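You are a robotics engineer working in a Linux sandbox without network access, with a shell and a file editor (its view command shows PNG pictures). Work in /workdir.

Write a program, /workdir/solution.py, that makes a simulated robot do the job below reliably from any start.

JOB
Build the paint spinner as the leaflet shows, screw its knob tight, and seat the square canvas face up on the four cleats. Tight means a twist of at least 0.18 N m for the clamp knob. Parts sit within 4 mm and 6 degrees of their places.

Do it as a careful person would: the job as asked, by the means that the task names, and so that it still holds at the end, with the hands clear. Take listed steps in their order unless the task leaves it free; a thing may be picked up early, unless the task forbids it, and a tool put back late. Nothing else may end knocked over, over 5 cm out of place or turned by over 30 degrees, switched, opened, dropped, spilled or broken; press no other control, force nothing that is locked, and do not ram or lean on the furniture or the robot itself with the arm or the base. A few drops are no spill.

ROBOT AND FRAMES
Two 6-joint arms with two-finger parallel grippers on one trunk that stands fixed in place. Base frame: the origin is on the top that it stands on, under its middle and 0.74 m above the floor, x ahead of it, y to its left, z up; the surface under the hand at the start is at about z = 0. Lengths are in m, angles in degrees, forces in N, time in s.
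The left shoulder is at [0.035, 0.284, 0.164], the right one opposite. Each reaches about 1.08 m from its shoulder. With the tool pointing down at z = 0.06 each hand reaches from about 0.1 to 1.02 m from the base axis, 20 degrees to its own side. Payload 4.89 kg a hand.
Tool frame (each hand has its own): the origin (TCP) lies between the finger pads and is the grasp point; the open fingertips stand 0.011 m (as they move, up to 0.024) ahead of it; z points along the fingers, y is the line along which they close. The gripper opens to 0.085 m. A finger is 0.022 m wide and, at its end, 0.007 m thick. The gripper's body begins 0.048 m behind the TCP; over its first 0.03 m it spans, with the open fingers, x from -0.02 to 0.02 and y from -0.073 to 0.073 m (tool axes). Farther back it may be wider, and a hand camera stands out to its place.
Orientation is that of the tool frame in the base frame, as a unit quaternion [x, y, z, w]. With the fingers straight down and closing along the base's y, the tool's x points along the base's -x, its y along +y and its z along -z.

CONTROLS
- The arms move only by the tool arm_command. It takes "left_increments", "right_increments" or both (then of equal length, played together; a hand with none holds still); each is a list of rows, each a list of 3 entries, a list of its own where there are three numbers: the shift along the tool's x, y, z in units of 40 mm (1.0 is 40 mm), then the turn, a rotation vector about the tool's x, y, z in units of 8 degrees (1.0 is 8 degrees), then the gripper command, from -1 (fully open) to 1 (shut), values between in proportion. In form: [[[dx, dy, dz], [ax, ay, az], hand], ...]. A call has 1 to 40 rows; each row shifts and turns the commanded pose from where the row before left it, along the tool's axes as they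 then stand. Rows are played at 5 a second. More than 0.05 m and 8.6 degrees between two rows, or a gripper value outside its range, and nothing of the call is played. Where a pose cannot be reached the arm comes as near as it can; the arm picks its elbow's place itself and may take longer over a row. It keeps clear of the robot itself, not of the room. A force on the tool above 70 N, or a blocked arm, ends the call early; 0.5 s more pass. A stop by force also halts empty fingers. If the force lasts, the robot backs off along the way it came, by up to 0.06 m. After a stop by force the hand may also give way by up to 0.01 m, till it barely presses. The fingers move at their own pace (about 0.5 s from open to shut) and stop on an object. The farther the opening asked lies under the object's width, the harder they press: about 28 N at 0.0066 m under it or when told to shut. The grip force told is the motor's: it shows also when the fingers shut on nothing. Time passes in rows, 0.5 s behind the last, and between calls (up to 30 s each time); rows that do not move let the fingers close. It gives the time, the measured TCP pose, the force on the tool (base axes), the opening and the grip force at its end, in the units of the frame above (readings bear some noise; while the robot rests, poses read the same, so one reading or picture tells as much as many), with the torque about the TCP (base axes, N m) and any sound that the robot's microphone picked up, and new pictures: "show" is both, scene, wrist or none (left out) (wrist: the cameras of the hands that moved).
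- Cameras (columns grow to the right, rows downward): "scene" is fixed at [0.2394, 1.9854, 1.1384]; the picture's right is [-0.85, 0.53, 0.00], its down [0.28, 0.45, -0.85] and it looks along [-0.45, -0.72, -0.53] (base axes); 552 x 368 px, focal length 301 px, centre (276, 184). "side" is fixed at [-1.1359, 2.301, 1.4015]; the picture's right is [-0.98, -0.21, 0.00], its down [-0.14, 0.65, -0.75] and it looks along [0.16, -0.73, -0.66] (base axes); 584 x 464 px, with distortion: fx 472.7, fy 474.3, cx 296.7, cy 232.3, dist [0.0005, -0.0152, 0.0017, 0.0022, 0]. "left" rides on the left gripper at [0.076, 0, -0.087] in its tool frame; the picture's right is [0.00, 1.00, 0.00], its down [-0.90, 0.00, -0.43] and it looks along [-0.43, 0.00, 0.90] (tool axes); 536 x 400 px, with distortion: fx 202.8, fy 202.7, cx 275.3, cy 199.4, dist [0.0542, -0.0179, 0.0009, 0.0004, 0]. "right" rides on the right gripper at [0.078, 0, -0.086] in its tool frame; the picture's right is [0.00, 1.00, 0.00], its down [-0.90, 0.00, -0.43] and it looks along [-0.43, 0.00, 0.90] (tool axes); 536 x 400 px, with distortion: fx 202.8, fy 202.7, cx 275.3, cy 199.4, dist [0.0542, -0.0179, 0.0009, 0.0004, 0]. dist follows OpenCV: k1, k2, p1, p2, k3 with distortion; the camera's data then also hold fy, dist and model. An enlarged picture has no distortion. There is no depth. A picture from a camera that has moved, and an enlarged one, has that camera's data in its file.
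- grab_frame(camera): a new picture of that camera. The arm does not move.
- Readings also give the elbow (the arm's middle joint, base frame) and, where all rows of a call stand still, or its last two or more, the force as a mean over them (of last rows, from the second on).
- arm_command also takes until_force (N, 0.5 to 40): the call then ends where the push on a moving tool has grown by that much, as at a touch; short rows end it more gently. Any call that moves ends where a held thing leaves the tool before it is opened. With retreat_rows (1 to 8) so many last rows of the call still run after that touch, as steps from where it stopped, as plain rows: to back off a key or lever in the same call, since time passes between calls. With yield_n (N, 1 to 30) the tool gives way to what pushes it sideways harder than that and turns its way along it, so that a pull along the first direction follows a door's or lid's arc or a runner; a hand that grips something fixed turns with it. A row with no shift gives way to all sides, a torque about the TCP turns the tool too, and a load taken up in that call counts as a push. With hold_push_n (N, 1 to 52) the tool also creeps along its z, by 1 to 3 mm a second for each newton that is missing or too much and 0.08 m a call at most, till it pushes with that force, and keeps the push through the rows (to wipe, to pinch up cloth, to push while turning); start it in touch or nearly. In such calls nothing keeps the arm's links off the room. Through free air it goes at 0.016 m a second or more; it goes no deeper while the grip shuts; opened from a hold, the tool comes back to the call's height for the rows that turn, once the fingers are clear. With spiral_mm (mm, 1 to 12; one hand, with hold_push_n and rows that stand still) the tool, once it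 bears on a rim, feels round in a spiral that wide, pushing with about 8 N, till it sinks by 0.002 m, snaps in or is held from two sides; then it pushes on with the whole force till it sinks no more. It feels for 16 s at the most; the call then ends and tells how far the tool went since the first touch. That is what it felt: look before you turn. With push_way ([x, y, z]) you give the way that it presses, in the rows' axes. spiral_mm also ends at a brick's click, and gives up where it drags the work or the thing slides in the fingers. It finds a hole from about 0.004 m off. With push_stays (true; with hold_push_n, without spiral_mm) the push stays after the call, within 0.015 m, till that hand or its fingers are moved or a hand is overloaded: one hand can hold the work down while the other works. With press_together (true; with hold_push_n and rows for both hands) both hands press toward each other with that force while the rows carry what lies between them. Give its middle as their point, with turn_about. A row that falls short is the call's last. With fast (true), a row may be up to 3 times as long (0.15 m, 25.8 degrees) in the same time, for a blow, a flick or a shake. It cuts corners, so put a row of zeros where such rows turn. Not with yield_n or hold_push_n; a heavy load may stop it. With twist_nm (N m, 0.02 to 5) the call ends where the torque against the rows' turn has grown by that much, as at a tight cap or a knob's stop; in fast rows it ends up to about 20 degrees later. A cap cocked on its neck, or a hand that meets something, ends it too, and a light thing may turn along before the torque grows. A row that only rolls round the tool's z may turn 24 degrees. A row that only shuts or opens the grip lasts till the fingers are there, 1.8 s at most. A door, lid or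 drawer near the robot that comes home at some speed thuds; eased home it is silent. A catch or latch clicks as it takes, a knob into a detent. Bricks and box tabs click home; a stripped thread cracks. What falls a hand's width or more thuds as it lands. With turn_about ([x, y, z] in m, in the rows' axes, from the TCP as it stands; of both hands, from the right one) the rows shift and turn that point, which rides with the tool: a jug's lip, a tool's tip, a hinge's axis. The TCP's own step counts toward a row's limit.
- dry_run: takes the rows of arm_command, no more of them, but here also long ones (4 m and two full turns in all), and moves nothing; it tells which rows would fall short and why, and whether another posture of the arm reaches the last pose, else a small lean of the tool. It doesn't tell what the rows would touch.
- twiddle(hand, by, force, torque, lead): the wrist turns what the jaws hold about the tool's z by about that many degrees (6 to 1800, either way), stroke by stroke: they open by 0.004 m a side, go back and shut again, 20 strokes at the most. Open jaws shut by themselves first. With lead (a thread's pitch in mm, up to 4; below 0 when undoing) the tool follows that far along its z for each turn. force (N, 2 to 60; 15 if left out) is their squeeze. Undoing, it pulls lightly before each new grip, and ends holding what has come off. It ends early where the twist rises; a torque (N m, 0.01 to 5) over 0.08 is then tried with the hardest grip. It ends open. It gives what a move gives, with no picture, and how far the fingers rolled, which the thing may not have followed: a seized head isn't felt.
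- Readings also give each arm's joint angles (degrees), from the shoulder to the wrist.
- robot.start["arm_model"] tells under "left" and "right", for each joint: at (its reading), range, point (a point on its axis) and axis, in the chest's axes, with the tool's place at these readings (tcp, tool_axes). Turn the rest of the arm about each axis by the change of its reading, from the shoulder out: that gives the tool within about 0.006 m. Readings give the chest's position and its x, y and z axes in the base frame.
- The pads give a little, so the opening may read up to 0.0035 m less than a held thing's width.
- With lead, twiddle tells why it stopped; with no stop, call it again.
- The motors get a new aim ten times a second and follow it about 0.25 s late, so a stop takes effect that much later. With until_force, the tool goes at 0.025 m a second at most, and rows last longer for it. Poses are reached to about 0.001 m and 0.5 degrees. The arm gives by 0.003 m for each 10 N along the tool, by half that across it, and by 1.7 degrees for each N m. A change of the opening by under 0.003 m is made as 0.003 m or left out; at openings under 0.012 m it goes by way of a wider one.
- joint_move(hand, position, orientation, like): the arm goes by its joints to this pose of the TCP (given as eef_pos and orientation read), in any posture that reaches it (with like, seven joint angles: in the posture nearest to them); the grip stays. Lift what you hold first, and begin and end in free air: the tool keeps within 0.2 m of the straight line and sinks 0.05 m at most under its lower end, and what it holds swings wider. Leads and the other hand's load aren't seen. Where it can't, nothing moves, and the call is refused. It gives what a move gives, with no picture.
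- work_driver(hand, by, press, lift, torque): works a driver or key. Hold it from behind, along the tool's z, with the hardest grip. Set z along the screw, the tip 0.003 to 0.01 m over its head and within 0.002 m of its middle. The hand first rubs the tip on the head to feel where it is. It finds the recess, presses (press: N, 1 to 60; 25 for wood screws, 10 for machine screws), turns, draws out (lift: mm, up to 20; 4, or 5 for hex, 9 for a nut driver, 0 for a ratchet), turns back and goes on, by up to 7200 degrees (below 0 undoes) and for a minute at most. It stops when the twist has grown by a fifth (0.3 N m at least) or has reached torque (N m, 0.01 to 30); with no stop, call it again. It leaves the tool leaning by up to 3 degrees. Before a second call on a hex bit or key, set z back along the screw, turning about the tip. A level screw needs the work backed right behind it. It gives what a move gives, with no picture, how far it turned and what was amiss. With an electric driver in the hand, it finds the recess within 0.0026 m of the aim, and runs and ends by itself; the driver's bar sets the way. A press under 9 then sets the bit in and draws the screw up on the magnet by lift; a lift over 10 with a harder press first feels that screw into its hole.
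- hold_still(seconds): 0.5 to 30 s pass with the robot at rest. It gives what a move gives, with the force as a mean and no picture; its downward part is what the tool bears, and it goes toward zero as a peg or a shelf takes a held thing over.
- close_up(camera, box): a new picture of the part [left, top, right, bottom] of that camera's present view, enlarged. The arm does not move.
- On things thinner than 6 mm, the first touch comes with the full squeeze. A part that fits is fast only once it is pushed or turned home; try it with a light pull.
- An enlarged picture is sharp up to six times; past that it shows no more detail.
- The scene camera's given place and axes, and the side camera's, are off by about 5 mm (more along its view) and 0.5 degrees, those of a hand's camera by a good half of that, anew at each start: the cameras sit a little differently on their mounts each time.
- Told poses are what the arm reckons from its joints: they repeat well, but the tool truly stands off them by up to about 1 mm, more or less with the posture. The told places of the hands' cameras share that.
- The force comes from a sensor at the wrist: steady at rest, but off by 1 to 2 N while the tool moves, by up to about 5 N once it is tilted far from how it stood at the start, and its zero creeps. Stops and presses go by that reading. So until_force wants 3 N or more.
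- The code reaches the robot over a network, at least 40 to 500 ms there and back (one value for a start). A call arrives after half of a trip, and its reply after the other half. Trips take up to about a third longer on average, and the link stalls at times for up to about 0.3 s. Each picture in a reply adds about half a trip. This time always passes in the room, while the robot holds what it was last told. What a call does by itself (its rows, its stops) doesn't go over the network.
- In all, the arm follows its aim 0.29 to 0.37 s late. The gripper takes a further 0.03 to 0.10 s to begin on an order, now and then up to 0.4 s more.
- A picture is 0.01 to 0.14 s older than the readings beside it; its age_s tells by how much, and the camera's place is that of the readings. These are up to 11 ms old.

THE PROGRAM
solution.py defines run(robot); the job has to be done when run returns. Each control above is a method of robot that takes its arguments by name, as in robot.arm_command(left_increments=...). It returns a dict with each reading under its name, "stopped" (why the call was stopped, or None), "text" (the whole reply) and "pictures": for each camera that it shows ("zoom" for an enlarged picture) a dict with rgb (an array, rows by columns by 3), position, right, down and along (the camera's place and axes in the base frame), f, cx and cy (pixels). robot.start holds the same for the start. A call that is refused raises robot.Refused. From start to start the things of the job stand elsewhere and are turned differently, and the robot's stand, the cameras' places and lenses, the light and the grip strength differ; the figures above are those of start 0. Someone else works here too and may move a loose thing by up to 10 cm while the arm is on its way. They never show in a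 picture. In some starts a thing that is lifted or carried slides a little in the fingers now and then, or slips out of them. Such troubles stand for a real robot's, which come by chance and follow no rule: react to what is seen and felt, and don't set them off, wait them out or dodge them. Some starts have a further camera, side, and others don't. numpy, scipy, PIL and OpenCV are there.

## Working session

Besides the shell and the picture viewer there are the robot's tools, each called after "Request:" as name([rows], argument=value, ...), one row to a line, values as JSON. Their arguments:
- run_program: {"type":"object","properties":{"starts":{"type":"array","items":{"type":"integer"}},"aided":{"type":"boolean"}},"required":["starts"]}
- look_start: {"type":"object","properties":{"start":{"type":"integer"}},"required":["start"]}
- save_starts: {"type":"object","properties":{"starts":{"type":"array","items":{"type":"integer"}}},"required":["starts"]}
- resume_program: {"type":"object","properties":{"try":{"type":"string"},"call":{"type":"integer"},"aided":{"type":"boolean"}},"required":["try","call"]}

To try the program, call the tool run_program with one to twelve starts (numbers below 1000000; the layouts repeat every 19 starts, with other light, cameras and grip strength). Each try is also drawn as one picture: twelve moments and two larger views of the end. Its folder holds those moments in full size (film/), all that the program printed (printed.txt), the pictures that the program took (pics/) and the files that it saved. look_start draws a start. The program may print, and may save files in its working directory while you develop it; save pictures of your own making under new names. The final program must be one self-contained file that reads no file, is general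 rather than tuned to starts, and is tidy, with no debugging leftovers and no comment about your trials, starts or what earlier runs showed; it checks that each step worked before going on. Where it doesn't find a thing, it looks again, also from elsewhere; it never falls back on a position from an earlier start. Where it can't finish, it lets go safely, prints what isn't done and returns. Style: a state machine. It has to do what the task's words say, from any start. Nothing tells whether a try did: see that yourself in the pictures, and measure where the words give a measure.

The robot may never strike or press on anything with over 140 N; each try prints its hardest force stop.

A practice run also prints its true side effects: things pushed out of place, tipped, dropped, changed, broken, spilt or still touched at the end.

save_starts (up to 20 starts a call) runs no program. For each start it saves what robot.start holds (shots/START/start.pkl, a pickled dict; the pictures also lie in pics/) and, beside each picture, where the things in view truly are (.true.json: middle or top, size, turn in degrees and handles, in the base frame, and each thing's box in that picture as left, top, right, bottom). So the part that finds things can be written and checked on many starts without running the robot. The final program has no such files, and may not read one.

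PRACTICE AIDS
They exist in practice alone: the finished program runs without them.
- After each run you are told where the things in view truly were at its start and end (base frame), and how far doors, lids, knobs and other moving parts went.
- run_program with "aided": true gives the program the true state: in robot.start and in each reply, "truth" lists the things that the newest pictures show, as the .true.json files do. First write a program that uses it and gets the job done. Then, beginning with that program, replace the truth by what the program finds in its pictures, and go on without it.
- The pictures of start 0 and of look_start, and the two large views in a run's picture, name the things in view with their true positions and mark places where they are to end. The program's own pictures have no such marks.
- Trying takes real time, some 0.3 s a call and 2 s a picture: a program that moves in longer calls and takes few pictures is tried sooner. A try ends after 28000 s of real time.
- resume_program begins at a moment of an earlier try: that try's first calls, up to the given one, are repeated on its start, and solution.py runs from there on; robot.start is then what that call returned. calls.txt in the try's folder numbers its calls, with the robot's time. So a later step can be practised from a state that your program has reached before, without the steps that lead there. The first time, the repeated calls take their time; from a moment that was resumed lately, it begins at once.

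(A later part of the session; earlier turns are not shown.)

```bash
cd /workdir; cat src/g_plan.py
```

```text
# ---------------------------------------------------------------------------------------- planning

FAR = 0.03                          # gaps wider than this need not be known
TRAVEL_FLOOR = 0.085                # the hands travel above every loose part
HAND_SPHERES = np.array([(0, side * y, z, r) for side in (-1, 1)
                         for y, z, r in ((30, 0, 30), (38, -40, 38), (33, -80, 42))]
                        + [(82, 0, -98, 26), (50, 0, -118, 22), (-33, 0, -100, 36)]) * MM
PARKS = [np.array([swivel, lift, bend, lift + bend, 90.0, -15.0])
         for swivel in (-25, -50, -75, -105, 10, 45, 80) for lift, bend in ((-22, 80), (-36, 100), (-18, 50))]
SIDEWAYS_EXIT = 0.035               # how far the fingers draw back off the canvas before they rise
CLASPS = [pose(CANVAS.middle + (along, 0, 0), tool_down(0, pitch))       # of the pair of hands, in the canvas's frame
          for along, pitch in ((0, 0), (0.025, 0), (0, 25), (0.025, -25))]
CLASP_HOVER = pose(-0.12 * UP)              # from where the pair comes in
CLASP_HEIGHT = 0.165                        # at which it is carried, over the cleats
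CLASP_OPEN, CLASP_SHUT = 0.17, 0.143       # the pair's spread; the arms give by what the canvas is wider
OVERLOOKS = ((0.22, 20), (0.28, 20), (0.28, 0), (0.3, 40))       # distance from the spinner, pitch
UNDERLOOKS = ((0.2, 52), (0.2, 64), (0.28, 52), (0.2, 42))       # from here the cleats show under the canvas


class Space:
    """A set of things to keep clear of."""

    def __init__(self, things):
        solids = [(solid, thing.pose) for thing in things for solid in thing.shape.solids]
        self.planes = [solid.planes @ inverse(place) for solid, place in solids]
        corners = [apply(place, solid.corners) for solid, place in solids]
        self.low = np.reshape([points.min(0) for points in corners], (-1, 3))
        self.high = np.reshape([points.max(0) for points in corners], (-1, 3))

    def gap(self, points, radii=0.0):
        radii = np.broadcast_to(radii, len(points))
        gap, pad = FAR, FAR + radii.max()
        for k in np.flatnonzero(np.all((self.low < points.max(0) + pad) & (self.high > points.min(0) - pad), axis=1)):
            near = np.all((points > self.low[k] - pad) & (points < self.high[k] + pad), axis=1)
            if near.any():
                distances = (points[near] @ self.planes[k][:, :3].T + self.planes[k][:, 3]).max(1)
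                gap = min(gap, (distances - radii[near]).min())
        return gap


def sphere_gap(a, b):
    return (cdist(a[:, :3], b[:, :3]) - a[:, 3:] - b[:, 3]).min()


def hand_points(tool, opening):
    return apply(tool, np.vstack([fingers_at(tool, opening).shape.skin, WRIST.skin]))


class Posture:
    """An arm at certain joint angles, as spheres."""

    def __init__(self, arm, q):
        self.arm, self.q, self.tool = arm, q, arm.model.forward(q)
        self.branch = 1 if q[4] >= 0 else -1
        self.inner, self.outer = arm.model.spheres(q)
        self.hand = np.c_[apply(self.tool, HAND_SPHERES[:, :3]), HAND_SPHERES[:, 3]]
        self.spheres = np.vstack([self.inner, self.outer, self.hand])

    @staticmethod
    def at(arm, tool, branch=1):
        """The posture for a pose of the tool, or None if there is none that steers well."""
        q = arm.model.solve(tool, branch)
        return Posture(arm, q) if q is not None and 11 < abs(q[4]) < 165 else None

    @staticmethod
    def of(arm):
        return Posture.at(arm, arm.aim, arm.branch) or Posture(arm, arm.joints)

    def shifted(self, by):
        return Posture.at(self.arm, shifted(self.tool, by), self.branch)

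    def room(self, space):
        """How far the links keep clear of the space, and the arm of itself."""
        links = np.vstack([self.inner[10:], self.outer])
        return min(sphere_gap(np.vstack([self.outer[9:], self.hand]), self.inner[:21]) - 0.018,
                   sphere_gap(np.vstack([self.outer[-4:], self.hand]), self.outer[:9]),
                   space.gap(links[:, :3], links[:, 3]))

    @property
    def base_slack(self):
        """By how much the hand is farther from both arms' bases than the robot insists on."""
        return min(sphere_gap(self.hand, self.inner[:5] * (1, side, 1, 1)) for side in (1, -1)) - 0.035

    def lifted(self, height):
        """The tool's pose so much higher, and drawn away from an arm's base if it is too near one."""
        base = self.arm.model.base * (1, self.arm.model.side * np.sign(self.tool[1, 3]), 1)
        away = heading(azimuth_of(self.tool[:3, 3] - base))
        return shifted(self.tool, height * (UP + 1.5 * away * (self.base_slack < 0)))

    def is_clear(self, space):
        return self.room(space) > 0.012

    def meets(self, other, margin=0.024):
        return sphere_gap(self.spheres, other.spheres) < margin

    @property
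    def eye(self):
        return apply(self.tool, self.arm.camera.mount[:3, 3])

    def sight(self, point, radius):
        """Spheres that fill the camera's view of so much around a point."""
        return np.c_[np.linspace(self.eye, point, 8), np.linspace(0, radius, 8)]

    def steps_to(self, other):
        return max(np.abs(other.q - self.q).max() / 6, norm(other.tool[:3, 3] - self.tool[:3, 3]) / 0.028)

    @property
    def strain(self):
        """How awkward it is: near a joint's limit, folded up, stretched out, singular or across."""
        bend, wrist, roll = self.q[2], abs(self.q[4]), abs(self.q[5])
        return (max(bend - 143, 0) / 10 + max(55 - bend, 0) / 25 + max(30 - wrist, wrist - 150, 0) / 8
                + max(roll - 140, 0) / 20 + roll / 600 + 3 * max(-self.arm.model.side * self.tool[1, 3] - 0.1, 0))


class Router:
    """Finds the way of an arm, with what it holds, from one pose in free air to another."""

    chance = np.random.default_rng(0)

    def __init__(self, scene, arm):
        self.arm = arm
        self.balks = [balk for balk in scene.balks if balk[0].arm is arm]
        self.space = Space(scene.obstacles(arm.load))
        self.load = apply(arm.grip, arm.load.shape.skin) if arm.load else np.zeros((1, 3))

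    def body(self, tool):
        return np.vstack([hand_points(tool, self.arm.width), apply(tool, self.load)])

    def load_spheres(self, posture):
        return np.insert(apply(posture.tool, self.load[::7]), 3, 0.02, axis=1)

    def steps_from_balks(self, posture, other):
        return min((max(posture.steps_to(own), other.steps_to(others)) for own, others in self.balks), default=np.inf)

    def slacks(self, posture, other):
        """By how much each gap is wider than a travelling arm needs; the first two are to the robot."""
        yield sphere_gap(posture.spheres, other.spheres) - 0.021
        yield sphere_gap(self.load_spheres(posture), np.vstack([other.spheres, posture.inner, posture.outer[:16]]))
        yield posture.base_slack
        yield 0.03 * min(self.steps_from_balks(posture, other) - 4, 1)
        yield posture.room(self.space) - 0.01
        body = self.body(posture.tool)
        yield body[:, 2].min() - TRAVEL_FLOOR
        yield self.space.gap(body) - 0.018

    def has_room(self, posture, other):
        slack = min(itertools.islice(self.slacks(posture, other), 2))
        return slack > 0.002 and self.steps_from_balks(posture, other) > 1

    def viewpoint(self, tool):
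        """The posture for a place to look from, if there is room for it."""
        posture = Posture.at(self.arm, tool)
        return posture if posture and posture.is_clear(self.space) and self.space.gap(self.body(tool)) > 0.015 else None

    def stops(self, start, goal):
        """Postures by way of which the arm might go: over both ends, and scattered between them."""
        for end, height in itertools.product((start, goal), (0.03, 0.06, 0.1, 0.15, 0.22)):
            yield end.shifted(height * UP)
            yield end.shifted(0.5 * height * UP + self.chance.normal(0, 0.05, 3))
            yield end.shifted(0.2 * height * UP + self.chance.normal(0, 0.03, 3))
        for spread in np.linspace(5, 40, 60):
            q = self.chance.normal(start.q + (goal.q - start.q) * self.chance.uniform(0, 1, 6), spread)
            q[3] = q[1] + q[2] + self.chance.normal(0, spread)
            yield Posture.at(self.arm, shifted(self.arm.model.forward(q), 0.06 * UP), np.sign(q[4]))

    def route(self, start, goal, other):
        """Postures that lead from start to goal past the other arm's posture, or None."""
        ends = [(end, np.fromiter(self.slacks(end, other), float) - MM) for end in (start, goal)]

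        def allows(posture):
            """Close to an end the gaps may be as narrow as they are there."""
            least = np.min([slacks + 0.5 * max(np.abs(posture.hand - end.hand)[:, :2].max() - 0.015, 0)
                            for end, slacks in ends], axis=0).clip(max=0)
            return (self.arm.model.solve(posture.tool, posture.branch) is not None
                    and all(slack > bound for slack, bound in zip(self.slacks(posture, other), least)))

        def leg(a, b):
            angles = np.linspace(a.q, b.q, int(a.steps_to(b)) + 2)
            coarse_to_fine = sorted(range(1, len(angles) - 1), key=lambda k: k % 3)
            if all(allows(Posture(self.arm, angles[k])) for k in coarse_to_fine):
                return [Posture(self.arm, q) for q in angles]
            return None

        direct = leg(start, goal)
        if direct:
            return direct
        ahead = [goal] + [stop for stop in self.stops(start, goal) if stop and allows(stop)]
        ways, way, length = [], [start], 0.0
        while goal in ahead:
            ways += [(length + way[-1].steps_to(stop) + 2, stop, way) for stop in ahead]
            ways.sort(key=lambda option: -option[0] - option[1].steps_to(goal))
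            onward = None
            while not onward:
                if not ways:
                    return None
                length, stop, way = ways.pop()
                onward = stop in ahead and leg(way[-1], stop)
            way = way + onward
            ahead.remove(stop)
        return way


class Hold(NamedTuple):
    """A way to hold a part, in millimetres in its frame."""
    width: float
    height: float                   # of the point between the pads
    lowest: float                   # how low the fingertips may go
    pitches: tuple                  # how far the hand may lean from the part's axis
    cost: float = 0.0
    along: float = 0.0              # where along an arm
    depth: float = 10.0             # how far the fingertips go past the point at most


SHALLOW, STEEP = (0, 10, 20, 30, 40, 50), (0, 10, 20, 30, 40, 50, 60, 75, 90, 105, 120)
ARM_HOLDS = [Hold(22, 6, 1.8, SHALLOW[:3], cost, side * x)
             for side in (-1, 1) for x, cost in ((43, 0), (58, 1), (79, 3))]
HOLDS = {BEARING: [Hold(31, 5, 1.8, SHALLOW + (60,))],
         KNOB: [Hold(35, 10, 2.5, SHALLOW), Hold(35, 10, -6, (40, 50, 60, 75), 2, depth=5)],
         WASHER: [Hold(31, 2, -2, SHALLOW), Hold(31, 3, 1.2, SHALLOW, 2)],
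         HUB: [Hold(58, 29, 17, STEEP), Hold(8, 53, 44, STEEP, 1.5)], LOWER_ARM: ARM_HOLDS, UPPER_ARM: ARM_HOLDS,
         CLEAT: [Hold(27, 36.3, 23, STEEP), Hold(27, 36.3, 23, STEEP, 0.8, depth=5), Hold(10, 43, 39.3, SHALLOW, 2.5),
                 Hold(19, 22, 0, STEEP[-2:], 3, depth=4)]}


class Grasp(NamedTuple):
    tool: np.ndarray                # in the part's frame
    width: float
    cost: float
    leeway: float = 0.003           # by how much the fingers may close otherwise than to the width


def grasp_at(point, closing, fingers, depth, width, cost, aside=0.0):
    """The grasp that has this point between the pads, `depth` behind the fingertips."""
    axes = np.column_stack([np.cross(closing, fingers), closing, fingers])
    return Grasp(pose(point - axes @ (aside, 0, fingertip_reach(width) - depth), axes), width, cost)


def corner_offset(pitch):
    """Leaning fingers hold a low thing so far off their middle, toward their lowest corner."""
    return -np.sign(pitch) * np.interp(abs(pitch), (0, 20, 30, 40), (0, 5, 5.5, 8.5))


def grasps(part):
    """The grasps in which a part keeps its pose as the fingers close."""
    if part.shape is CANVAS and is_face_down(part.pose):
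        return [grasp_at(0.065 * bar + 0.005 * UP, side * bar, turn(pitch * bar) @ UP, 0, 0.02, 0)
                for bar in map(heading, range(0, 360, 90)) for side in (-1, 1) for pitch in (-45, -30, 30, 45)]
    if part.shape is CANVAS:
        top = max((heading(a) for a in range(0, 360, 90)), key=lambda way: part.pose[2, :3] @ way)
        return [grasp_at(CANVAS.middle + 0.065 * top + along * np.cross(UP, top), side * UP,
                         turn((0, 0, lean)) @ -top, 0.009, 0.017, abs(lean) / 40 + 30 * abs(along))
                for lean in range(-45, 46, 15) for side in (-1, 1) for along in (0, -0.015, 0.015)]
    if part.shape is KNOB and is_face_down(part.pose):
        return [grasp_at(0.011 * UP, across, turn(pitch * across) @ UP, 0.002, 0.035, 0, corner_offset(pitch) * MM)
                for across in map(heading, range(0, 360, 15)) for pitch in (-45, 45)]
    level = azimuth_of(np.cross(part.pose[2, :3], UP))
    azimuths = (-90, 90) if part.shape in ARMS else level + np.arange(0, 360, 15)
    found = []
    for hold, azimuth in itertools.product(HOLDS[part.shape], azimuths):
        for pitch in sorted({side * pitch for pitch in hold.pitches for side in (-1, 1)}):
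            room, lean = hold.height - hold.lowest, np.radians(abs(pitch))
            aside = corner_offset(pitch) * (room < 10)
            depth = min((room - (11 - abs(aside)) * np.sin(lean)) / max(np.cos(lean), 0.01), hold.depth)
            if depth > 0:
                found.append(grasp_at(np.array([hold.along, 0, hold.height]) * MM, heading(azimuth),
                                      turn(pitch * heading(azimuth)) @ -UP, depth * MM, hold.width * MM,
                                      hold.cost + abs(pitch) / (15 if room < 10 else 60), aside * MM))
    return found


def pinches(part):
    """Rough grasps from any side, close to the ground, good for moving a part out of a tight spot."""
    azimuths = yaw_of(part.pose) + np.arange(0, 360, 180 if part.shape in ARMS else 20)
    found = []
    for azimuth, pitch, roll in itertools.product(azimuths, range(-45, 46, 15), (0, -12, 12)):
        axes = turn(roll * heading(azimuth)) @ tool_down(azimuth, pitch)
        across = (part.corners - part.middle) @ axes[:, 1]
        grasp = grasp_at(part.middle + axes[:, 1] * (across.max() + across.min()) / 2, axes[:, 1], axes[:, 2], 0,
                         np.ptp(across), abs(roll) / 6 + 50 * np.ptp(across), corner_offset(pitch) * MM)
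        lowest = min(fingers_at(grasp.tool, grasp.width + spare).corners[:, 2].min() for spare in (-0.015, 0.009))
        tool = shifted(grasp.tool, UP * (part.corners[:, 2].min() + 0.002 - lowest))
        found.append(grasp._replace(tool=inverse(part.pose) @ tool, leeway=grasp.width - 0.007))
    return [grasp for grasp in found if grasp.width < 0.075]


def lean_of(tool):
    return angle_between(tool[:3, 2], -UP)


def lean_cost(tool):
    lean = lean_of(tool)
    return lean / 25 + (lean / 45) ** 2


def handiest(goals, tool):
    """Those goals of a part at which the hand, standing so in the part's frame, leans least."""
    steepness = -np.array(goals)[:, 2, :3] @ tool[:3, 2]
    return list(itertools.compress(goals, steepness > steepness.max() - 0.01))


class Reach(NamedTuple):
    """How a hand comes in to a pose: from `hover` straight to `there`, with its fingers so far apart."""
    cost: float
    there: Posture
    hover: Posture
    opening: float


class Planner:
    """Chooses the arm, the grasp and the postures with which to take a part to one of some goals."""

    def __init__(self, scene, part, shunned=()):
        self.scene, self.part, self.shunned = scene, part, shunned
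        self.everything = Space(scene.obstacles(part))
        self.fixed = Space([scene.room, scene.board] + [thing for thing in scene.seats if thing is not part])
        self.loose = Space([scene.mast, scene.leaflets] + scene.known(part, *scene.seats))
        self.screens = [scene.mast, scene.leaflets] + scene.known(part, *scene.seats)

    def reach(self, arm, tool, back, openings, branch=1):
        postures = [Posture.at(arm, shifted(tool, k * back), branch) for k in (0, 1)]
        if not all(posture and posture.is_clear(self.everything) for posture in postures) or postures[1].base_slack < 0:
            return None
        cost = max(p.strain for p in postures) + lean_cost(tool)
        cost += sum(3 for hand, old in self.shunned if hand is arm and is_near(old, tool, 0.04, 25))
        options = []
        for rank, opening in enumerate(openings):
            points = hand_points(tool, opening)
            gap = min(self.loose.gap(points + k * back) for k in (0, 0.3, 0.65, 1))
            if gap > 0.003 and min(self.fixed.gap(points + k * back) for k in (0, 0.5, 1)) > 0.001:
                options.append(Reach(cost + 0.7 * rank + 4 * max(1 - gap / 0.014, 0) ** 2, *postures, opening))
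                if gap > 0.009:
                    break
        if not options:
            return None
        above = postures[1].shifted(0.07 * UP) or postures[1]
        for rank, park in enumerate(self.scene.parks[arm.other]):
            gap = min(sphere_gap(posture.spheres, park.spheres) for posture in (above, *postures))
            if gap > 0.024:
                best = min(options, key=lambda option: option.cost)
                return best._replace(cost=best.cost + 0.5 * (rank > 0) + (gap < 0.034))
        return None

    def sees(self, reach, point):
        return not any(screen.hides([point], reach.hover.eye, 0.008)
                       for screen in self.screens if screen.distance([point])[0] > 0.009)

    def pick(self, arm, grasp):
        tool = self.part.pose @ grasp.tool
        if lean_of(tool) > 62 or not Posture.at(arm, tool) or self.fixed.gap(hand_points(tool, grasp.width)) < 0.3 * MM:
            return None
        tip = apply(tool, (0, 0, fingertip_reach(grasp.width)))
        rise = self.part.corners[:, 2].max() - tip[2] + 0.03
        openings = [min(grasp.width + spare, FULL_OPENING) for spare in (0.018, 0.009)]
        for way in [UP] + [-tool[:3, 2]] * (lean_of(tool) > 5):
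            reach = self.reach(arm, tool, way * rise / max(way[2], 0.7), openings)
            if reach and abs(way @ tool[:3, 1]) < 0.12:
                return reach._replace(cost=reach.cost + grasp.cost + 5 * (not self.sees(reach, self.part.middle)))
        return None

    def put(self, arm, grip, width, goals, rise, budget=np.inf):
        """The best way to bring the part, held at `grip`, down onto one of the goals."""
        goals = handiest(goals, inverse(grip))
        tools = [goal @ inverse(grip) for goal in goals]
        level_canvas = self.part.shape is CANVAS and is_face_up(goals[0])
        branches = (1, -1) if level_canvas else (1,)
        options = [(self.skew_cost(goal, tool), Posture.at(arm, tool, branch))
                   for goal, tool in zip(goals, tools) for branch in branches if self.skew_cost(goal, tool) < budget]
        best = None
        for skew, posture in sorted((o for o in options if o[1]), key=lambda o: round(o[0] + o[1].strain, 1)):
            if skew + posture.strain + lean_cost(posture.tool) + 0.1 > budget:
                break
            reach = self.reach(arm, posture.tool, rise * UP, [width + 0.01], posture.branch)
            if reach and skew + reach.cost < budget and (not level_canvas or self.watch_posts(reach)):
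                budget = skew + reach.cost
                best = reach._replace(cost=budget)
        return best

    def viewpoints(self, point, stances):
        """Postures in which a hand's camera faces the point from these distances and pitches, the best first."""
        found = []
        for arm in self.scene.parks:
            router = Router(self.scene, arm)
            for (rank, (distance, pitch)), yaw in itertools.product(enumerate(stances), range(0, 360, 20)):
                posture = router.viewpoint(pose(point, tool_down(yaw, pitch)) @ pose((-0.042, 0, -distance)))
                if posture:
                    found.append((0.5 * rank + posture.strain, posture))
        return [posture for _, posture in sorted(found, key=lambda option: option[0])]

    def overlooks(self):
        return self.viewpoints(self.scene.top, OVERLOOKS)

    def beside(self, put):
        """Where the hand that has put the canvas down draws back to, before it rises."""
        tool = put.there.tool @ pose(-SIDEWAYS_EXIT * UP)
        return self.reach(put.there.arm, tool, 0.04 * UP, [put.opening], put.there.branch)

    def watch_posts(self, put):
        """Where the other hand can watch while this one puts the canvas down."""
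        away = self.beside(put)
        busy = away and np.vstack([posture.spheres for posture in (put.there, put.hover, away.there, away.hover)])
        return [post for post in self.overlooks if away and post.arm is not put.there.arm
                and sphere_gap(post.sight(self.scene.top, 0.07)[:-2], busy) > 0
                and sphere_gap(post.spheres, busy) > 0.03]

    def skew_cost(self, goal, tool):
        """A cleat is aimed best with the fingers closing along the cross's arm, which swings aside but cannot slide."""
        askew = abs(wrap(azimuth_of(goal[:3, 3] - self.scene.spinner[:3, 3]) - azimuth_of(tool[:3, 1]), 180))
        return max(askew - 8, 0) / 15 if self.part.shape is CLEAT else 0.0

    def transfer(self, choice, goals, rise, budget):
        """The grasp of this choice and the two reaches that cost least, or None."""
        ends = [(grasp, handiest(goals, grasp.tool)[0] @ grasp.tool) for grasp in choice if goals]
        options = [(grasp.cost + lean_cost(self.part.pose @ grasp.tool) + lean_cost(end), grasp)
                   for grasp, end in ends if lean_of(end) < 92]
        best = None
        for least, grasp in sorted(options, key=lambda option: option[0]):
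            if least + 0.4 > budget:
                break
            for arm in self.scene.parks:
                pick = self.pick(arm, grasp)
                put = pick and self.put(arm, inverse(grasp.tool), grasp.width, goals, rise, budget - pick.cost)
                if put:
                    best, budget = (grasp, pick, put), pick.cost + put.cost
        return best

    def stations(self):
        """Ways for one hand to come over the knob while the other straddles an end of the cross, the best first."""
        spinner, options = self.scene.spinner, []
        over_knob = apply(spinner, (0, 0, 0.092 + fingertip_reach(0.035)))
        for arm in self.scene.parks:
            rolls = [pose(over_knob, tool_down(yaw)) for yaw in range(0, 360, 20)]
            workers = list(filter(None, (self.reach(arm, tool, 0.07 * UP, [0.05]) for tool in rolls)))
            swept = [worker.there.shifted(z * UP) for worker in workers for z in (-0.008, 0.03, 0.07)]
            for azimuth, pitch, lean in itertools.product(range(0, 360, 90), (35, 45, 60), range(-30, 31, 15)):
                end = spinner @ pose(0.107 * heading(azimuth) + 0.072 * UP, turn(azimuth * UP) @ turn((lean, 0, 0)))
                tool = end @ pose(-0.005 * UP, tool_down(180, pitch)) @ pose(-0.023 * UP)
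                helper = workers and self.reach(arm.other, tool, -0.05 * tool[:3, 2], [0.045])
                if not helper:
                    continue
                gap = min(sphere_gap(helper.there.spheres, posture.spheres) for posture in swept if posture)
                free = [worker for worker in workers if not helper.hover.meets(worker.hover)]
                if gap > 0.005 and free:
                    worker = min(free, key=lambda worker: worker.cost)
                    options.append((worker.cost + helper.cost + abs(lean) / 15 + 2 * (gap < 0.02), worker, helper))
        return [option[1:] for option in sorted(options, key=lambda option: option[0])]

    def pair_postures(self, pair, tool, spread):
        """The postures of both arms for this pose of the pair, if there is room for them."""
        postures = [Posture.at(arm, hand) for arm, hand in pair.hands(tool, spread).items()]
        fit = all(posture and posture.is_clear(self.everything)
                  and self.everything.gap(hand_points(posture.tool, 0)) > 0.002 for posture in postures)
        return postures if fit and not postures[0].meets(postures[1]) else None

    def hoists(self, goals):
        """Ways for both hands to carry the canvas face up to one of the goals: the pair, and its waypoints."""
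        def has_access(tool):
            way_out = divide([tool, tool, tool @ CLASP_HOVER], 0.04)
            return all(self.pair_postures(pair, place, CLASP_OPEN) for place in way_out)

        def is_free(tool):
            return (self.everything.gap(apply(tool @ inverse(clasp), CANVAS.skin)) > 0.001
                    and self.pair_postures(pair, tool, CLASP_SHUT))

        away = unit((self.part.middle - self.scene.top) * (1, 1, 0))
        for clasp, start, out in itertools.product(CLASPS, quarter_turns(self.part.pose), (0, 0.06, 0.12)):
            pair = Pair(list(self.scene.parks), start @ clasp, CLASP_OPEN)
            ends = sorted((goal @ clasp for goal in goals), key=lambda end: -end[:3, 1] @ start[:3, 1])
            for end in filter(has_access, ends[:len(ends) // 2]) if has_access(pair.aim) else ():
                lifted = shifted(pair.aim, 0.016 * UP)
                drawn = shifted(lifted, out * away)
                raised, over = (shifted(tool, (CLASP_HEIGHT - tool[2, 3]) * UP) for tool in (drawn, end))
                waypoints = [lifted, drawn, raised, over, shifted(end, 0.014 * UP)]
                if all(map(is_free, divide(waypoints, 0.02))):
                    yield pair, waypoints + [end]
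                    break
```

```bash
cd /workdir; cat src/h_pilot.py
```

```text
# --------------------------------------------------------------------------------- moving and looking

class Pilot:
    """Brings the arms from place to place without touching anything."""

    def __init__(self, scene):
        self.scene = scene

    def choose_parks(self, arms):
        space = Space([self.scene.room, self.scene.mast, self.scene.leaflets])
        for arm in arms:
            self.scene.parks[arm] = [park for park in (Posture(arm, q) for q in PARKS)
                                     if park.is_clear(space) and space.gap(park.hand[:, :3], park.hand[:, 3]) > 0.02]

    def follow(self, routes):
        """Moves along the routes in turn; tells whether there were any."""
        def is_singular(step):
            return any(abs(posture.q[4]) < 10 for posture in step)

        for route in routes or ():
            for singular, steps in itertools.groupby(zip(route, route[1:]), is_singular):
                befores, afters = zip(*steps)
                self.pass_through(befores[:1] + (afters[-1:] if singular else afters), singular)
        return bool(routes)

    def pass_through(self, postures, by_joints):
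        """Where the robot balks, the arm backs off the way it came, and later routes keep away from there."""
        arm = postures[0].arm
        try:
            if by_joints:
                arm.swing_to(postures[-1].tool, postures[-1].q)
            else:
                arm.glide(*[posture.tool for posture in postures[1:]], step=0.045)
        except Balked:
            here = Posture(arm, arm.joints)
            passed = max(int(np.argmin([here.steps_to(posture) for posture in postures])) - 1, 0)
            self.scene.balks.append((postures[passed + 1], Posture.of(arm.other)))
            arm.glide(*[posture.tool for posture in postures[passed::-1][:3]])
            raise

    def routes(self, start, waiting, goal, then=(), make_room=True):
        """The route on which the other arm makes room and the route to the goal, or None."""
        router, other_router = Router(self.scene, goal.arm), Router(self.scene, goal.arm.other)
        parks = (park for park in [waiting] + self.scene.parks.get(goal.arm.other, []) * make_room
                 if all(router.has_room(posture, park) for posture in (goal, *then))
                 and (park is waiting or other_router.has_room(park, start)))
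        for park in itertools.islice(parks, 5):
            way = router.route(start, goal, park)
            aside = way and ([park] if park is waiting else other_router.route(waiting, park, start))
            if aside:
                return [aside, way]
        return None

    def go(self, goal, then=(), make_room=True):
        """Moves an arm to a posture, with room for those in `then`; tells whether there was a way."""
        return self.follow(self.routes(Posture.of(goal.arm), Posture.of(goal.arm.other), goal, then, make_room))

    def routes_for_both(self, *goals):
        """The routes on which both arms get to their postures, in whichever order there is a way, or None."""
        for earlier, later in itertools.permutations(goals):
            routes = self.routes(Posture.of(earlier.arm), Posture.of(later.arm), earlier)
            more = routes and self.routes(routes[0][-1], earlier, later, make_room=False)
            if more:
                return routes + more
        return None

    def park(self, arm):
        return any(self.go(park, make_room=False) for park in self.scene.parks.get(arm, []))

    def make_way(self, arm, spheres, margin=0.0):
        """Takes this arm and its load away from these spheres; tells whether they are clear of them."""
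        def gap(posture):
            return sphere_gap(np.vstack([posture.spheres, router.load_spheres(posture)]), spheres) - margin

        router, here, other = Router(self.scene, arm), Posture.of(arm), Posture.of(arm.other)
        if gap(here) > 0:
            return True
        nearby = [here.shifted(0.2 * heading(azimuth) + 0.03 * UP) for azimuth in range(0, 360, 30) if arm.load]
        places = [place for place in nearby if place and min(router.slacks(place, other)) > 0]
        places += sorted(self.scene.parks[arm], key=gap, reverse=True)[:6]
        return any(self.go(place, make_room=False) for place in places if gap(place) > 0)

    def take_post(self, post):
        """Goes to where an empty hand has a free view of the spinner; tells whether it got there."""
        return not post.arm.load and self.go(post) and self.make_way(post.arm.other, post.sight(self.scene.top, 0.08))

    def travel(self, goal, *then):
        if not (self.go(goal, then) or self.park(goal.arm) and self.go(goal, then)):
            raise Trouble(f"there is no free way for the {goal.arm.name} arm")

    def visit(self, arm, tool):
        """Goes to a place to look from, if there is room for it."""
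        posture = Router(self.scene, arm).viewpoint(tool)
        return bool(posture) and self.go(posture)


LOOKOUTS = ((0.47, 0.33, -12), (0.34, 0.33, -30), (0.27, 0.08, -25), (0.45, 0.08, -12))     # x, y, pitch
FURTHER_LOOKOUTS = ((0.52, 0.2, 5), (0.5, 0.5, 0), (0.36, 0.52, -15), (0.25, 0.2, -15), (0.52, -0.03, 5))
SPINDLE_VIEWS = ((0, (70, 0, 200)), (-100, (50, 70, 170)), (-100, (10, 0, 120)),    # yaw, the tip in the tool frame
                 (0, (20, 0, 60)), (100, (10, 0, 120)), (100, (50, -70, 170)))
CLEAT_PATCH = np.array([(9, y, z) for y in (-4, 0, 4) for z in (13.5, 15.5, 17.5)]) * MM      # low on its body


def is_borne_out(shape, value, least):
    """Whether a fit is good enough; less is asked of the hub, as the spacing of its lugs may differ."""
    return value > least * (0.78 if shape is HUB else 1)


class Lookout:
    """Keeps the scene up to date with the hand cameras."""

    def __init__(self, rig, scene, pilot):
        self.arms, self.scene, self.pilot = rig.arms, scene, pilot

    @staticmethod
    def overhead(arm):
        return pose((0.42, 0.38 * arm.model.side, 0.36), tool_down())

    def sweep(self, lookouts, height=0.34):
        """Wide views of the table from these places, and from their mirror images."""
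        views = []
        for arm in self.arms:
            if not arm.load:
                arm.jaws(FULL_OPENING)
            for x, y, pitch in lookouts:
                if self.pilot.visit(arm, pose((x, y * arm.model.side, height), tool_down(0, pitch))):
                    views.append(arm.camera.look_wide())
            self.pilot.visit(arm, self.overhead(arm))
        return views

    def calibrate(self, arm):
        """Finds how the camera truly sits, by looking at the spindle's tip from several sides."""
        foot, camera, seen = self.scene.foot, arm.camera, []
        tip = apply(foot.pose, SPINDLE_TIP.middle)
        for yaw, offset in SPINDLE_VIEWS:
            rotation = tool_down(yaw - 45 * arm.model.side)
            if self.pilot.visit(arm, pose(tip - rotation @ offset * MM, rotation)):
                view = camera.look_at(tip, 0.015)
                guess = search(view, SPINDLE_TIP, search(view, FOOT, [foot.pose], 0.018), 0.004)[0]
                fit = Fit([view], SPINDLE_TIP, guess, (0.003, 0.003, 0.003, 0, 0, 0))
                if fit.share > 0.25:
                    seen.append((view, view.project(apply(fit.pose, SPINDLE_TIP.middle))))
        height = apply(self.scene.resting(FOOT, np.eye(3), foot.middle), SPINDLE_TIP.middle)[2]

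        def misses(x):
            camera.correction = pose(x[3:6], turn(x[6:]))
            errors = [(view.project(x[:3]) - pixel) * view.pixel_size(x[:3]) / (0.12 * MM) for view, pixel in seen]
            return np.r_[np.ravel(errors), x[3:6] / (3 * MM), x[6:] / 0.25, (x[2] - height) / (0.3 * MM)]

        best = least_squares(misses, np.r_[tip, np.zeros(6)], x_scale=[MM] * 6 + [0.1] * 3).x
        if np.abs(misses(best)).max() > 6 or len(seen) < 4:
            camera.correction, foot.pose = np.eye(4), None
            raise Trouble(f"the {arm.name} camera's views of the spindle disagree")
        self.scene.place_spinner(pose(best[:3] - SPINDLE_TIP.middle))

    def inspect(self, arm, part):
        """Takes a close look at a loose part; where it is not found there, a wide one from higher up."""
        scene, before = self.scene, part.pose
        perched = part.corners[:, 2].min() > 0.03
        if perched or part.shape is CANVAS and angle_between(before[:3, 1], UP) > 2.5:
            return self.inspect_stray(part, [arm])
        view = arm.camera.look_at(part.corners, 0.012)
        value, place = scene.examine(view, part.shape, part.middle, yaw_of(before), 0.01, scene.known(part))
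        if is_borne_out(part.shape, value, 0.5 if tilt_of(before) < 45 else LIKELY):
            part.pose = most_like(part.shape, place, before)
            return True
        self.pilot.visit(arm, shifted(arm.aim, 0.18 * UP))
        scene.find([arm.camera.look_wide()], [part])
        return False

    def inspect_stray(self, part, arms):
        """Measures with these hands' cameras how a fallen or perched part lies; tells whether it showed."""
        views = [arm.camera.look_at(part.corners, 0.012) for arm in arms]
        screens = self.scene.known(part) + [view.fingers for view in views]
        fit = Fit(views, part.shape, part.pose, (0.003, 0.003, 0.002, 2, 2, 2), screens, reach=4 * MM)
        place = right_way_round(views, CANVAS, fit.pose, screens) if part.shape is CANVAS else fit.pose
        part.pose = place if fit.share > 0.45 else None
        return part.pose is not None

    def inspect_standing_canvas(self):
        """Looks at the canvas from the side, as from above its face can't be told from its back."""
        canvas = self.scene.canvas
        for post in Planner(self.scene, None).viewpoints(canvas.middle, OVERLOOKS):
            if abs(unit(post.eye - canvas.middle) @ canvas.pose[:3, 2]) > 0.5 and self.pilot.go(post):
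                self.inspect_stray(canvas, [post.arm])
                return

    @staticmethod
    def gauge(arm, watcher):
        """Measures how the held part lies between the fingers, with the camera of the watching hand."""
        part, tool, own = arm.load, arm.tool, watcher is arm
        near = part.corners.clip(tool[:3, 3] - 0.09, tool[:3, 3] + 0.09) if own else part.corners
        screens = [fingers_at(tool, arm.width), Thing(WRIST, tool)] * (not own)
        pads = tool @ pose((0, 0, 0.015))
        slid = [pads @ pose(slide * MM * UP, turn((0, angle, 0))) @ inverse(pads) @ part.pose
                for slide in (0, 7, 14, 21) for angle in range(-32, 33, 4)]
        best = view = None
        for margin, reach, guesses in ((0.006, 0, [part.pose]), (0, 0.008, [part.pose]), (0.025, 0.02, slid)):
            view = watcher.camera.look_at(near, margin + 0.009 * (not own)) if margin else view
            for guess in search(view, part.shape, guesses, reach, screens, keep=3, level=not own) if reach else guesses:
                fit = Fit([view], part.shape, guess, (0.002, 0.001, 0.002, 1, 3, 1), screens, axes=tool[:3, :3])
                best = fit if best is None or fit.share > best.share + 0.05 else best
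            if reach and best.share > 0.55:
                break
        if not is_borne_out(part.shape, best.share, 0.35):
            raise Trouble(f"the {part.name} does not lie in the fingers as it should")
        part.pose = best.pose if own else right_way_round([view], part.shape, best.pose, screens)
        arm.grip = inverse(tool) @ part.pose

    def peek(self, arm, group, radius):
        """A view of the spinner's middle, from a little aside if the hand or its load would hide the group."""
        def shown(tool):
            eye = apply(tool, arm.camera.mount[:3, 3])
            outline = group.outline(apply(inverse(spinner), eye))[0]
            outline = apply(spinner, outline[np.hypot(*outline.T[:2]) < radius + MM])
            screens = fingers_at(tool, arm.width), Thing(arm.load.shape, tool @ arm.grip)
            return 1 - np.any([screen.hides(outline, eye) for screen in screens], axis=0).mean()

        spinner, here = self.scene.spinner, arm.aim
        ring = apply(spinner, [radius * heading(azimuth) + (group.middle[2] + z) * UP
                               for azimuth in range(0, 360, 45) for z in (-0.005, 0.025)])
        if arm.load and shown(here) < 0.33:
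            asides = [shifted(here, 0.07 * heading(azimuth)) for azimuth in range(0, 360, 45)]
            if any(self.pilot.visit(arm, aside) for aside in sorted(asides, key=shown)[:3:-1]):
                view = arm.camera.look_at(ring, 0.003)
                arm.glide(here)
                return view
        return arm.camera.look_at(ring, 0.003)

    def locate(self, arm, *screens):
        """Measures where the spinner stands and how it is turned; it is trouble if it has moved far."""
        scene = self.scene
        parts = [part for part in scene.seats if part not in (scene.foot, scene.bearing)] or list(scene.seats)
        group = Group([Thing(part.shape, scene.seats[part]) for part in parts])
        view = self.peek(arm, group, 0.12 if scene.covered else 0.03 if arm.load and scene.lower not in parts else 0.08)
        screens = scene.known(arm.load, *parts) + view.load + list(screens)

        def fit_within(reach, yaws):
            guesses = [scene.spinner @ upright((0, 0, 0), yaw) for yaw in (yaws if scene.hub in parts else [0])]
            guess = search(view, group, guesses, reach, screens)[0]
            return Fit([view], group, guess, (0.003, 0.003, 0, 0, 0, 3 * (scene.hub in parts)), screens)

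        near = far = fit_within(0.006, range(-6, 7, 2))
        if near.share < 0.45:
            far = fit_within(0.03, range(0, 360, 3))
        scene.lost = max(near.share, far.share) < 0.3
        if scene.lost:
            raise Trouble("the spinner is not where it was")
        if far.share > near.share + 0.1:
            scene.place_spinner(far.pose)
            raise Trouble("the spinner has moved or turned")
        scene.place_spinner(near.pose)

    def overlook(self, posts):
        """Gives the arm that has taken the first of these posts that can be taken."""
        for post in posts:
            if self.pilot.take_post(post):
                return post.arm
        raise Trouble("no hand finds a place from which to overlook the spinner")

    def missing_cleats(self):
        """The cleats that were built in but do not show in low views under the canvas."""
        scene, missing = self.scene, []
        unseen = [cleat for cleat in scene.cleats if cleat in scene.seats]
        for post in Planner(scene, None).viewpoints(scene.top, UNDERLOOKS):
            patches = {cleat: apply(upright(cleat.pose[:3, 3], azimuth_of(post.eye - cleat.middle)), CLEAT_PATCH)
                       for cleat in unseen}
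            shown = [cleat for cleat in unseen if not any(thing.hides(patches[cleat], post.eye, 1.5 * MM).any()
                                                          for thing in scene.known(cleat) + [scene.mast])]
            if shown and self.pilot.take_post(post):
                for cleat in shown:
                    view = post.arm.camera.look_at(patches[cleat], 0.03)
                    unseen.remove(cleat)
                    if sample(view.mask("red"), view.project(patches[cleat])[None]).mean() < 0.3:
                        missing.append(cleat)
        return missing

    def find_hole(self, arm, goal):
        """The goal of a cleat, moved to just where its hole shows; the hand steps aside if the cleat hides it."""
        place, here, screens = upright(np.r_[goal[:2, 3], self.scene.lower.pose[2, 3]]), arm.aim, [arm.load]
        for aside in (0, 0.025, -0.025):
            if not aside or self.pilot.visit(arm, shifted(here, aside * heading(azimuth_of(here[:3, 0])))):
                view = arm.camera.look_at(apply(place, HOLE.middle), 0.012)
                guess = search(view, HOLE, [place], 0.004, screens)[0]
                fit = Fit([view], HOLE, guess, (0.002, 0.002, 0, 0, 0, 0), screens)
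                if fit.share > 0.4:
                    return shifted(goal, fit.pose[:3, 3] - place[:3, 3])
        return goal

    def is_seated(self, arm, part, seat):
        """Whether the part shows down on its seat; its pose becomes the one at which it shows, or None."""
        shape, screens = part.shape, self.scene.known(part)
        guess = place = self.scene.spinner @ seat
        view = arm.camera.look_at(apply(place, shape.corners.clip(-0.08, 0.08)), 0.012)
        play = 0.002 if shape is CANVAS else 0.0005
        if shape is CANVAS:
            guess = search(view, shape, [place @ upright((0, 0, 0), yaw) for yaw in range(-45, 45)], 0.02, screens)[0]
        guesses = [shifted(guess, rise * MM * UP) for rise in (0, *range(-9 if shape is KNOB else 3, 30, 3))]
        guesses.append(search(view, shape, [guess], 0.004, screens)[0])
        fits = [Fit([view], shape, guess, (play, play, 0.002, 1, 1, 2), screens) for guess in guesses]
        fit = max(fits, key=lambda fit: fit.share + 0.08 * (fit is fits[0]) - 0.08 * (fit is fits[-1]))
        if shape is BEARING:        # the bare foot's collar has much the same edges
            shown = merit(view, shape, fit) > 0.65
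        else:
            shown = is_borne_out(shape, fit.share, 0.45)
        part.pose = fit.pose if shown and shape is not CANVAS else None
        miss = apply(fit.pose, shape.middle) - apply(place, shape.middle)
        return shown and norm(miss[:2]) < 0.005 and miss[2] < 0.0045 and tilt_of(fit.pose) < 5
```

```bash
cd /workdir; sed -n 1,300p src/i_job.py
```

```text
# ------------------------------------------------------------------------------------------- the job

class Step:
    """One step of the leaflet, with its lengths given in millimetres."""

    def __init__(self, words, shape, height, entry=0.0, fall=0.0, yaw=0.0, out=0.0):
        self.words, self.shape = words, shape
        self.seat = upright((height * UP + out * heading(yaw)) * MM, yaw)   # in the spinner's frame
        self.entry = entry * MM     # how far above its seat the part first meets the spinner
        self.fall = fall * MM       # how far above its seat it is let go, where it must not be pressed


TIGHTENING = Step("screw the knob tight", KNOB, 82)
LEAFLET = [Step("slide the bearing onto the spindle", BEARING, 24, 32),
           Step("set the hub on the bearing", HUB, 34, 22),
           Step("lay the lower arm into the hub", LOWER_ARM, 66, 27.5),
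           Step("lay the upper arm across it", UPPER_ARM, 66, 27.5, yaw=90),
           Step("put the washer on the stud", WASHER, 78, 15.5, fall=3.5),
           Step("start the knob on the stud", KNOB, 90.3, 3.2),
           TIGHTENING,
           *[Step("put in a cleat", CLEAT, 67, 11, fall=2.5, yaw=yaw, out=ARM_HOLES[1]) for yaw in (0, 180, 90, 270)],
           Step("seat the canvas", CANVAS, 104.6, 10.5, yaw=45)]
KNOB_TORQUE = 0.3                   # N m, well over the 0.18 that count as tight
KNOB_TRAVEL = 10 * MM               # the fingers follow the knob down no farther than this
LIGHT_TOUCH, FIRM_PUSH = 1.3, 9     # N
ARM_GIVE = 0.3 * MM                 # for each newton along the tool
CROSS_LOAD = (1.0, 1.0, 0.4)        # N; more tips the cross, which may throw the cleats out as it rocks back
LEAST_BITE = 4.5 * MM               # the fingertips must reach so far below a part's top to hold it
SEAT_LEEWAY = 4 * MM                # a touch so near the reckoned height is taken for the seat
PIN_AIMS = ((0.5, 0), (1, 1), (1, -1))      # mm outward and along; a pin sticks most on its hole's inner rim
NUDGES = ((0, 0, 0), (0, 1, 0), (0, -1, 0), (1, 0, 0), (-1, 0, 0), (0, 0, 2), (0, 0, -2),    # mm, mm, degrees
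          (1, 1, 0), (-1, 1, 0), (-1, -1, 0), (1, -1, 0))
MOST_TROUBLES = 12                  # at one step
MOST_FUMBLES = 3                    # in one grip, before the part is laid down and taken anew


class State(enum.Enum):
    START = enum.auto()
    CALIBRATE = enum.auto()
    SURVEY = enum.auto()
    DECIDE = enum.auto()
    PLAN = enum.auto()
    APPROACH = enum.auto()
    GRASP = enum.auto()
    SET_ASIDE = enum.auto()
    CARRY = enum.auto()
    INSERT = enum.auto()
    CHECK = enum.auto()
    TIGHTEN = enum.auto()
    HOIST = enum.auto()
    AUDIT = enum.auto()
    RECOVER = enum.auto()
    FINISH = enum.auto()
    GIVE_UP = enum.auto()
    END = enum.auto()


class Job:
    """The state machine: each state is the method of its name, which gives the next state."""

    def __init__(self, robot):
        self.rig, self.scene = Rig(robot), Scene()
        self.pilot = Pilot(self.scene)
        self.lookout = Lookout(self.rig, self.scene, self.pilot)
        self.uncalibrated = list(self.rig.arms)
        self.views = []             # wide views that have not yet been searched for the parts
        self.done = set()           # the steps of the leaflet that have been seen to be done
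        self.in_doubt = False       # whether the spinner may have changed since it was last seen
        self.troubles = collections.Counter()   # for each count of steps done
        self.fumbles = 0
        self.shunned = []           # the grasps that have been tried at this step
        self.moved = set()          # the parts that have been laid down elsewhere, other than head down
        self.detour = False         # whether the part must first be laid down in a freer place
        self.step = self.part = self.origin = self.arm = self.grasp_plan = self.pick = self.put = None

    def run(self):
        state = State.START
        while state is not State.END:
            try:
                state = getattr(self, state.name.lower())()
            except Exception as trouble:    # whatever went wrong, the job must end with the hands empty and clear
                print(f"{state.name}: {trouble if isinstance(trouble, Trouble) else repr(trouble)}")
                state = State.RECOVER

    # What the states share

    @property
    def to_do(self):
        return [step for step in LEAFLET if step not in self.done]

    @property
    def shape(self):
        """The shape of the part that is due, or of the last one."""
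        return (self.to_do + LEAFLET[-1:])[0].shape

    @property
    def open_steps(self):
        """The steps that this part can do; a cleat may take any free hole."""
        return [step for step in self.to_do if step.shape is self.shape and step is not TIGHTENING]

    @property
    def candidates(self):
        return [part for part in self.scene.known(*self.scene.seats) if part.shape is self.shape]

    @property
    def setbacks(self):
        return self.troubles[len(self.done)]

    @property
    def holding(self):
        return any(arm.load for arm in self.rig.arms)

    @property
    def rise(self):
        return {CANVAS: 0.04, CLEAT: 0.032}.get(self.part.shape, 0.07)

    @property
    def watcher(self):
        """The hand whose camera guides the part; its own would see the canvas only edge on."""
        return self.arm.other if self.part.shape is CANVAS and not self.detour else self.arm

    def goals(self, steps):
        """The poses in which the part may be let go."""
        return [self.scene.spinner @ step.seat @ upright(step.fall * UP, yaw)
                for step in steps for yaw in range(0, 360, step.shape.symmetry or 15)]

    def spare_places(self, as_it_is):
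        """Poses in which the part can be laid down, in its present attitude or in the one that suits it best."""
        part, axis = self.part, self.part.pose[:3, 2]
        if part.shape is CANVAS:
            attitudes = [place[:3, :3] for place in quarter_turns(RACK) if is_face_down(part.pose)]
        elif part.shape is KNOB and is_face_down(part.pose) and not as_it_is:     # it is righted by way of its rim
            attitudes = [turn((0, 90, 0)) @ turn((0, 0, spin)) for spin in range(0, 360, 15)]
        else:
            rest = turn(80 * unit(np.cross(UP, axis + (1e-6, 0, 0)))) @ UP if part.shape is CLEAT else UP
            attitudes = [swing(axis, axis if as_it_is else rest) @ part.pose[:3, :3]]
        return [shifted(place, 0.002 * UP)
                for attitude in attitudes for place in self.scene.spare_places(part, attitude)]

    def canvas_routes(self):
        """The routes that bring the canvas over the spinner and the other hand to where it can watch."""
        for post in Planner(self.scene, self.part).watch_posts(self.put)[:4]:
            routes = self.pilot.routes_for_both(self.put.hover, post)
            if routes:
                return routes
        self.shunned.append((self.arm, self.put.there.tool))
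        raise Trouble("there is no free way to the spinner for both hands")

    def let_go(self, opening):
        arm = self.arm
        arm.load = None
        arm.jaws(opening)
        canvas = self.part.shape is CANVAS
        out = arm.aim @ pose(-SIDEWAYS_EXIT * canvas * UP)
        arm.glide(out, out, shifted(out, (0.04 if canvas else 0.07) * UP), step=0.015)

    def verify(self, arm, part, step):
        """Looks whether the part sits as the step asks, and if so counts the step as done."""
        if self.lookout.is_seated(arm, part, step.seat):
            self.scene.build_in(part, step.seat)
            self.done.add(step)
        return step in self.done

    def strike_off(self, part):
        """Counts the part as not built in."""
        seat = self.scene.seats.pop(part, None)
        self.done -= {step for step in LEAFLET if step.seat is seat}

    # The states

    def start(self):
        for arm in self.rig.arms:
            arm.glide(self.lookout.overhead(arm), step=0.04)
        return State.DECIDE

    def decide(self):
        if self.uncalibrated:
            return State.CALIBRATE
        if self.scene.lost:
            return State.SURVEY
        if self.holding and (self.detour or self.fumbles >= MOST_FUMBLES or self.part.shape is not self.shape):
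            return State.SET_ASIDE
        if self.scene.buried and not self.holding:
            return self.fetch(self.scene.canvas)
        if self.in_doubt:
            return State.AUDIT
        if self.holding:
            return State.CARRY
        if not self.to_do:
            return State.FINISH
        if self.to_do[0] is TIGHTENING:
            return State.TIGHTEN
        return self.fetch(self.candidates[0]) if self.candidates else State.SURVEY

    @staticmethod
    def fetch(part):
        """A canvas that lies face up is too wide for one hand."""
        return State.HOIST if part.shape is CANVAS and is_face_up(part.pose) else State.PLAN

    def calibrate(self):
        scene = self.scene
        self.views = self.lookout.sweep(LOOKOUTS + FURTHER_LOOKOUTS * bool(self.troubles))
        for arm in self.rig.arms:
            arm.camera.balance(self.views)
        scene.find_board(self.views)
        scene.find(self.views, [scene.foot, scene.canvas])
        if scene.foot.pose is None:
            raise Trouble("the foot was not found")
        self.pilot.choose_parks(self.rig.arms)
        while self.uncalibrated:
            self.lookout.calibrate(self.uncalibrated[0])
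            self.uncalibrated.pop(0)
        scene.find_board(self.views)
        return State.SURVEY

    def survey(self):
        scene, held = self.scene, [arm.load for arm in self.rig.arms]
        self.in_doubt |= scene.lost
        scene.astray |= {part.shape for part in scene.parts if part.pose is None and self.troubles}
        views, self.views = self.views or self.lookout.sweep(LOOKOUTS), []
        if self.setbacks > 2 or not scene.take_stock(views, held):
            self.in_doubt |= not scene.take_stock(views + self.lookout.sweep(FURTHER_LOOKOUTS), held)
        scene.lost = False
        if scene.canvas in self.candidates and not self.holding and abs(tilt_of(scene.canvas.pose) - 90) < 20:
            self.lookout.inspect_standing_canvas()
        if self.open_steps and not self.candidates or scene.canvas.pose is None:
            raise Trouble("not found: " + ", ".join(part.name for part in scene.parts if part.pose is None))
        return State.DECIDE

    def plan(self):
        scene = self.scene
        if self.shape is HUB:
            scene.place_spinner(upright(scene.spinner[:3, 3], scene.freest_yaw()))
        for way, dearest in (("direct", 6), ("direct", 11), ("aside", 20), ("direct", np.inf), ("pinch", np.inf)):
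            for self.part in sorted(self.candidates, key=lambda part: tilt_of(part.pose) > 45):
                if way == "aside" and self.part in self.moved:
                    continue
                self.detour = way != "direct"
                goals = self.spare_places(as_it_is=way == "pinch") if self.detour else self.goals(self.open_steps)
                choice = pinches(self.part) if way == "pinch" else grasps(self.part)
                plan = Planner(scene, self.part, self.shunned).transfer(choice, goals, self.rise, dearest)
                if plan:
                    self.grasp_plan, self.pick, self.put = plan
                    self.arm = self.pick.there.arm
                    self.shunned.append((self.arm, self.pick.there.tool))
                    return State.APPROACH
        self.part.pose = None
        raise Trouble(f"there is no way to take hold of the {self.part.name}")

    def approach(self):
        arm, pick = self.arm, self.pick
        if self.watcher is not arm:
            self.lookout.locate(self.lookout.overlook(Planner(self.scene, self.part).watch_posts(self.put)))
        arm.jaws(pick.opening)
        if not self.pilot.go(pick.hover, (pick.there, self.put.hover, self.put.there)):
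            self.pilot.travel(pick.hover, pick.there)
        if not self.lookout.inspect(arm, self.part):
            raise Trouble(f"the {self.part.name} is not where it was")
        leeway = np.clip(3 * self.setbacks, 4, 12) * MM, 7 + min(2 * self.setbacks, 6)    # more for a part that rolls
        if not is_near(pick.there.tool, self.part.pose @ self.grasp_plan.tool, *leeway):
            self.shunned.pop()
            raise Trouble(f"the {self.part.name} lies otherwise than it seemed to")
        if self.watcher is not arm:
            with arm.as_if_holding(self.part, inverse(self.grasp_plan.tool)):
                self.canvas_routes()
        return State.GRASP

    def grasp(self):
        arm, part, pick = self.arm, self.part, self.pick
        there = part.pose @ self.grasp_plan.tool
        bite = part.corners[:, 2].max() - fingers_at(there, self.grasp_plan.width).corners[:, 2].min()
        there = shifted(there, min(bite - LEAST_BITE, 0) * UP)
        hover = shifted(there, pick.hover.tool[:3, 3] - pick.there.tool[:3, 3])
        arm.settle(hover)
        if arm.move(there, step=0.004, until_force=5) and norm(arm.tool[:3, 3] - there[:3, 3]) > 0.002:
            arm.glide(hover, step=0.015)
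            raise Trouble(f"the fingers met something on their way to the {part.name}")
        arm.jaws(0.0)
        if abs(arm.width + 0.001 - self.grasp_plan.width) > self.grasp_plan.leeway:
            arm.jaws(pick.opening)
            arm.glide(hover, step=0.015)
            raise Trouble(f"the fingers did not close on the {part.name} as they should")
        arm.load, arm.grip, self.fumbles = part, inverse(arm.tool) @ part.pose, 0
        self.origin = part.pose
        if arm.move(Posture.of(arm).lifted(0.014), hover, step=0.005, until_force=12):
            arm.move(there, step=0.005, until_force=12)
            arm.load = None
            arm.jaws(pick.opening)
            arm.glide(hover, step=0.015)
            raise Trouble(f"the {part.name} is caught on something")
        return State.DECIDE

    def set_aside(self):
        arm, part, planner = self.arm, self.part, Planner(self.scene, self.part)
        choices = [self.spare_places(as_it_is) for as_it_is in (self.grasp_plan.leeway > 0.003, True)]
        for goals in filter(None, choices + [[shifted(self.origin, 0.002 * UP)]]):
            put = planner.put(arm, arm.grip, arm.width, goals, self.rise)
            if put and self.pilot.go(put.hover, [put.there]):
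```

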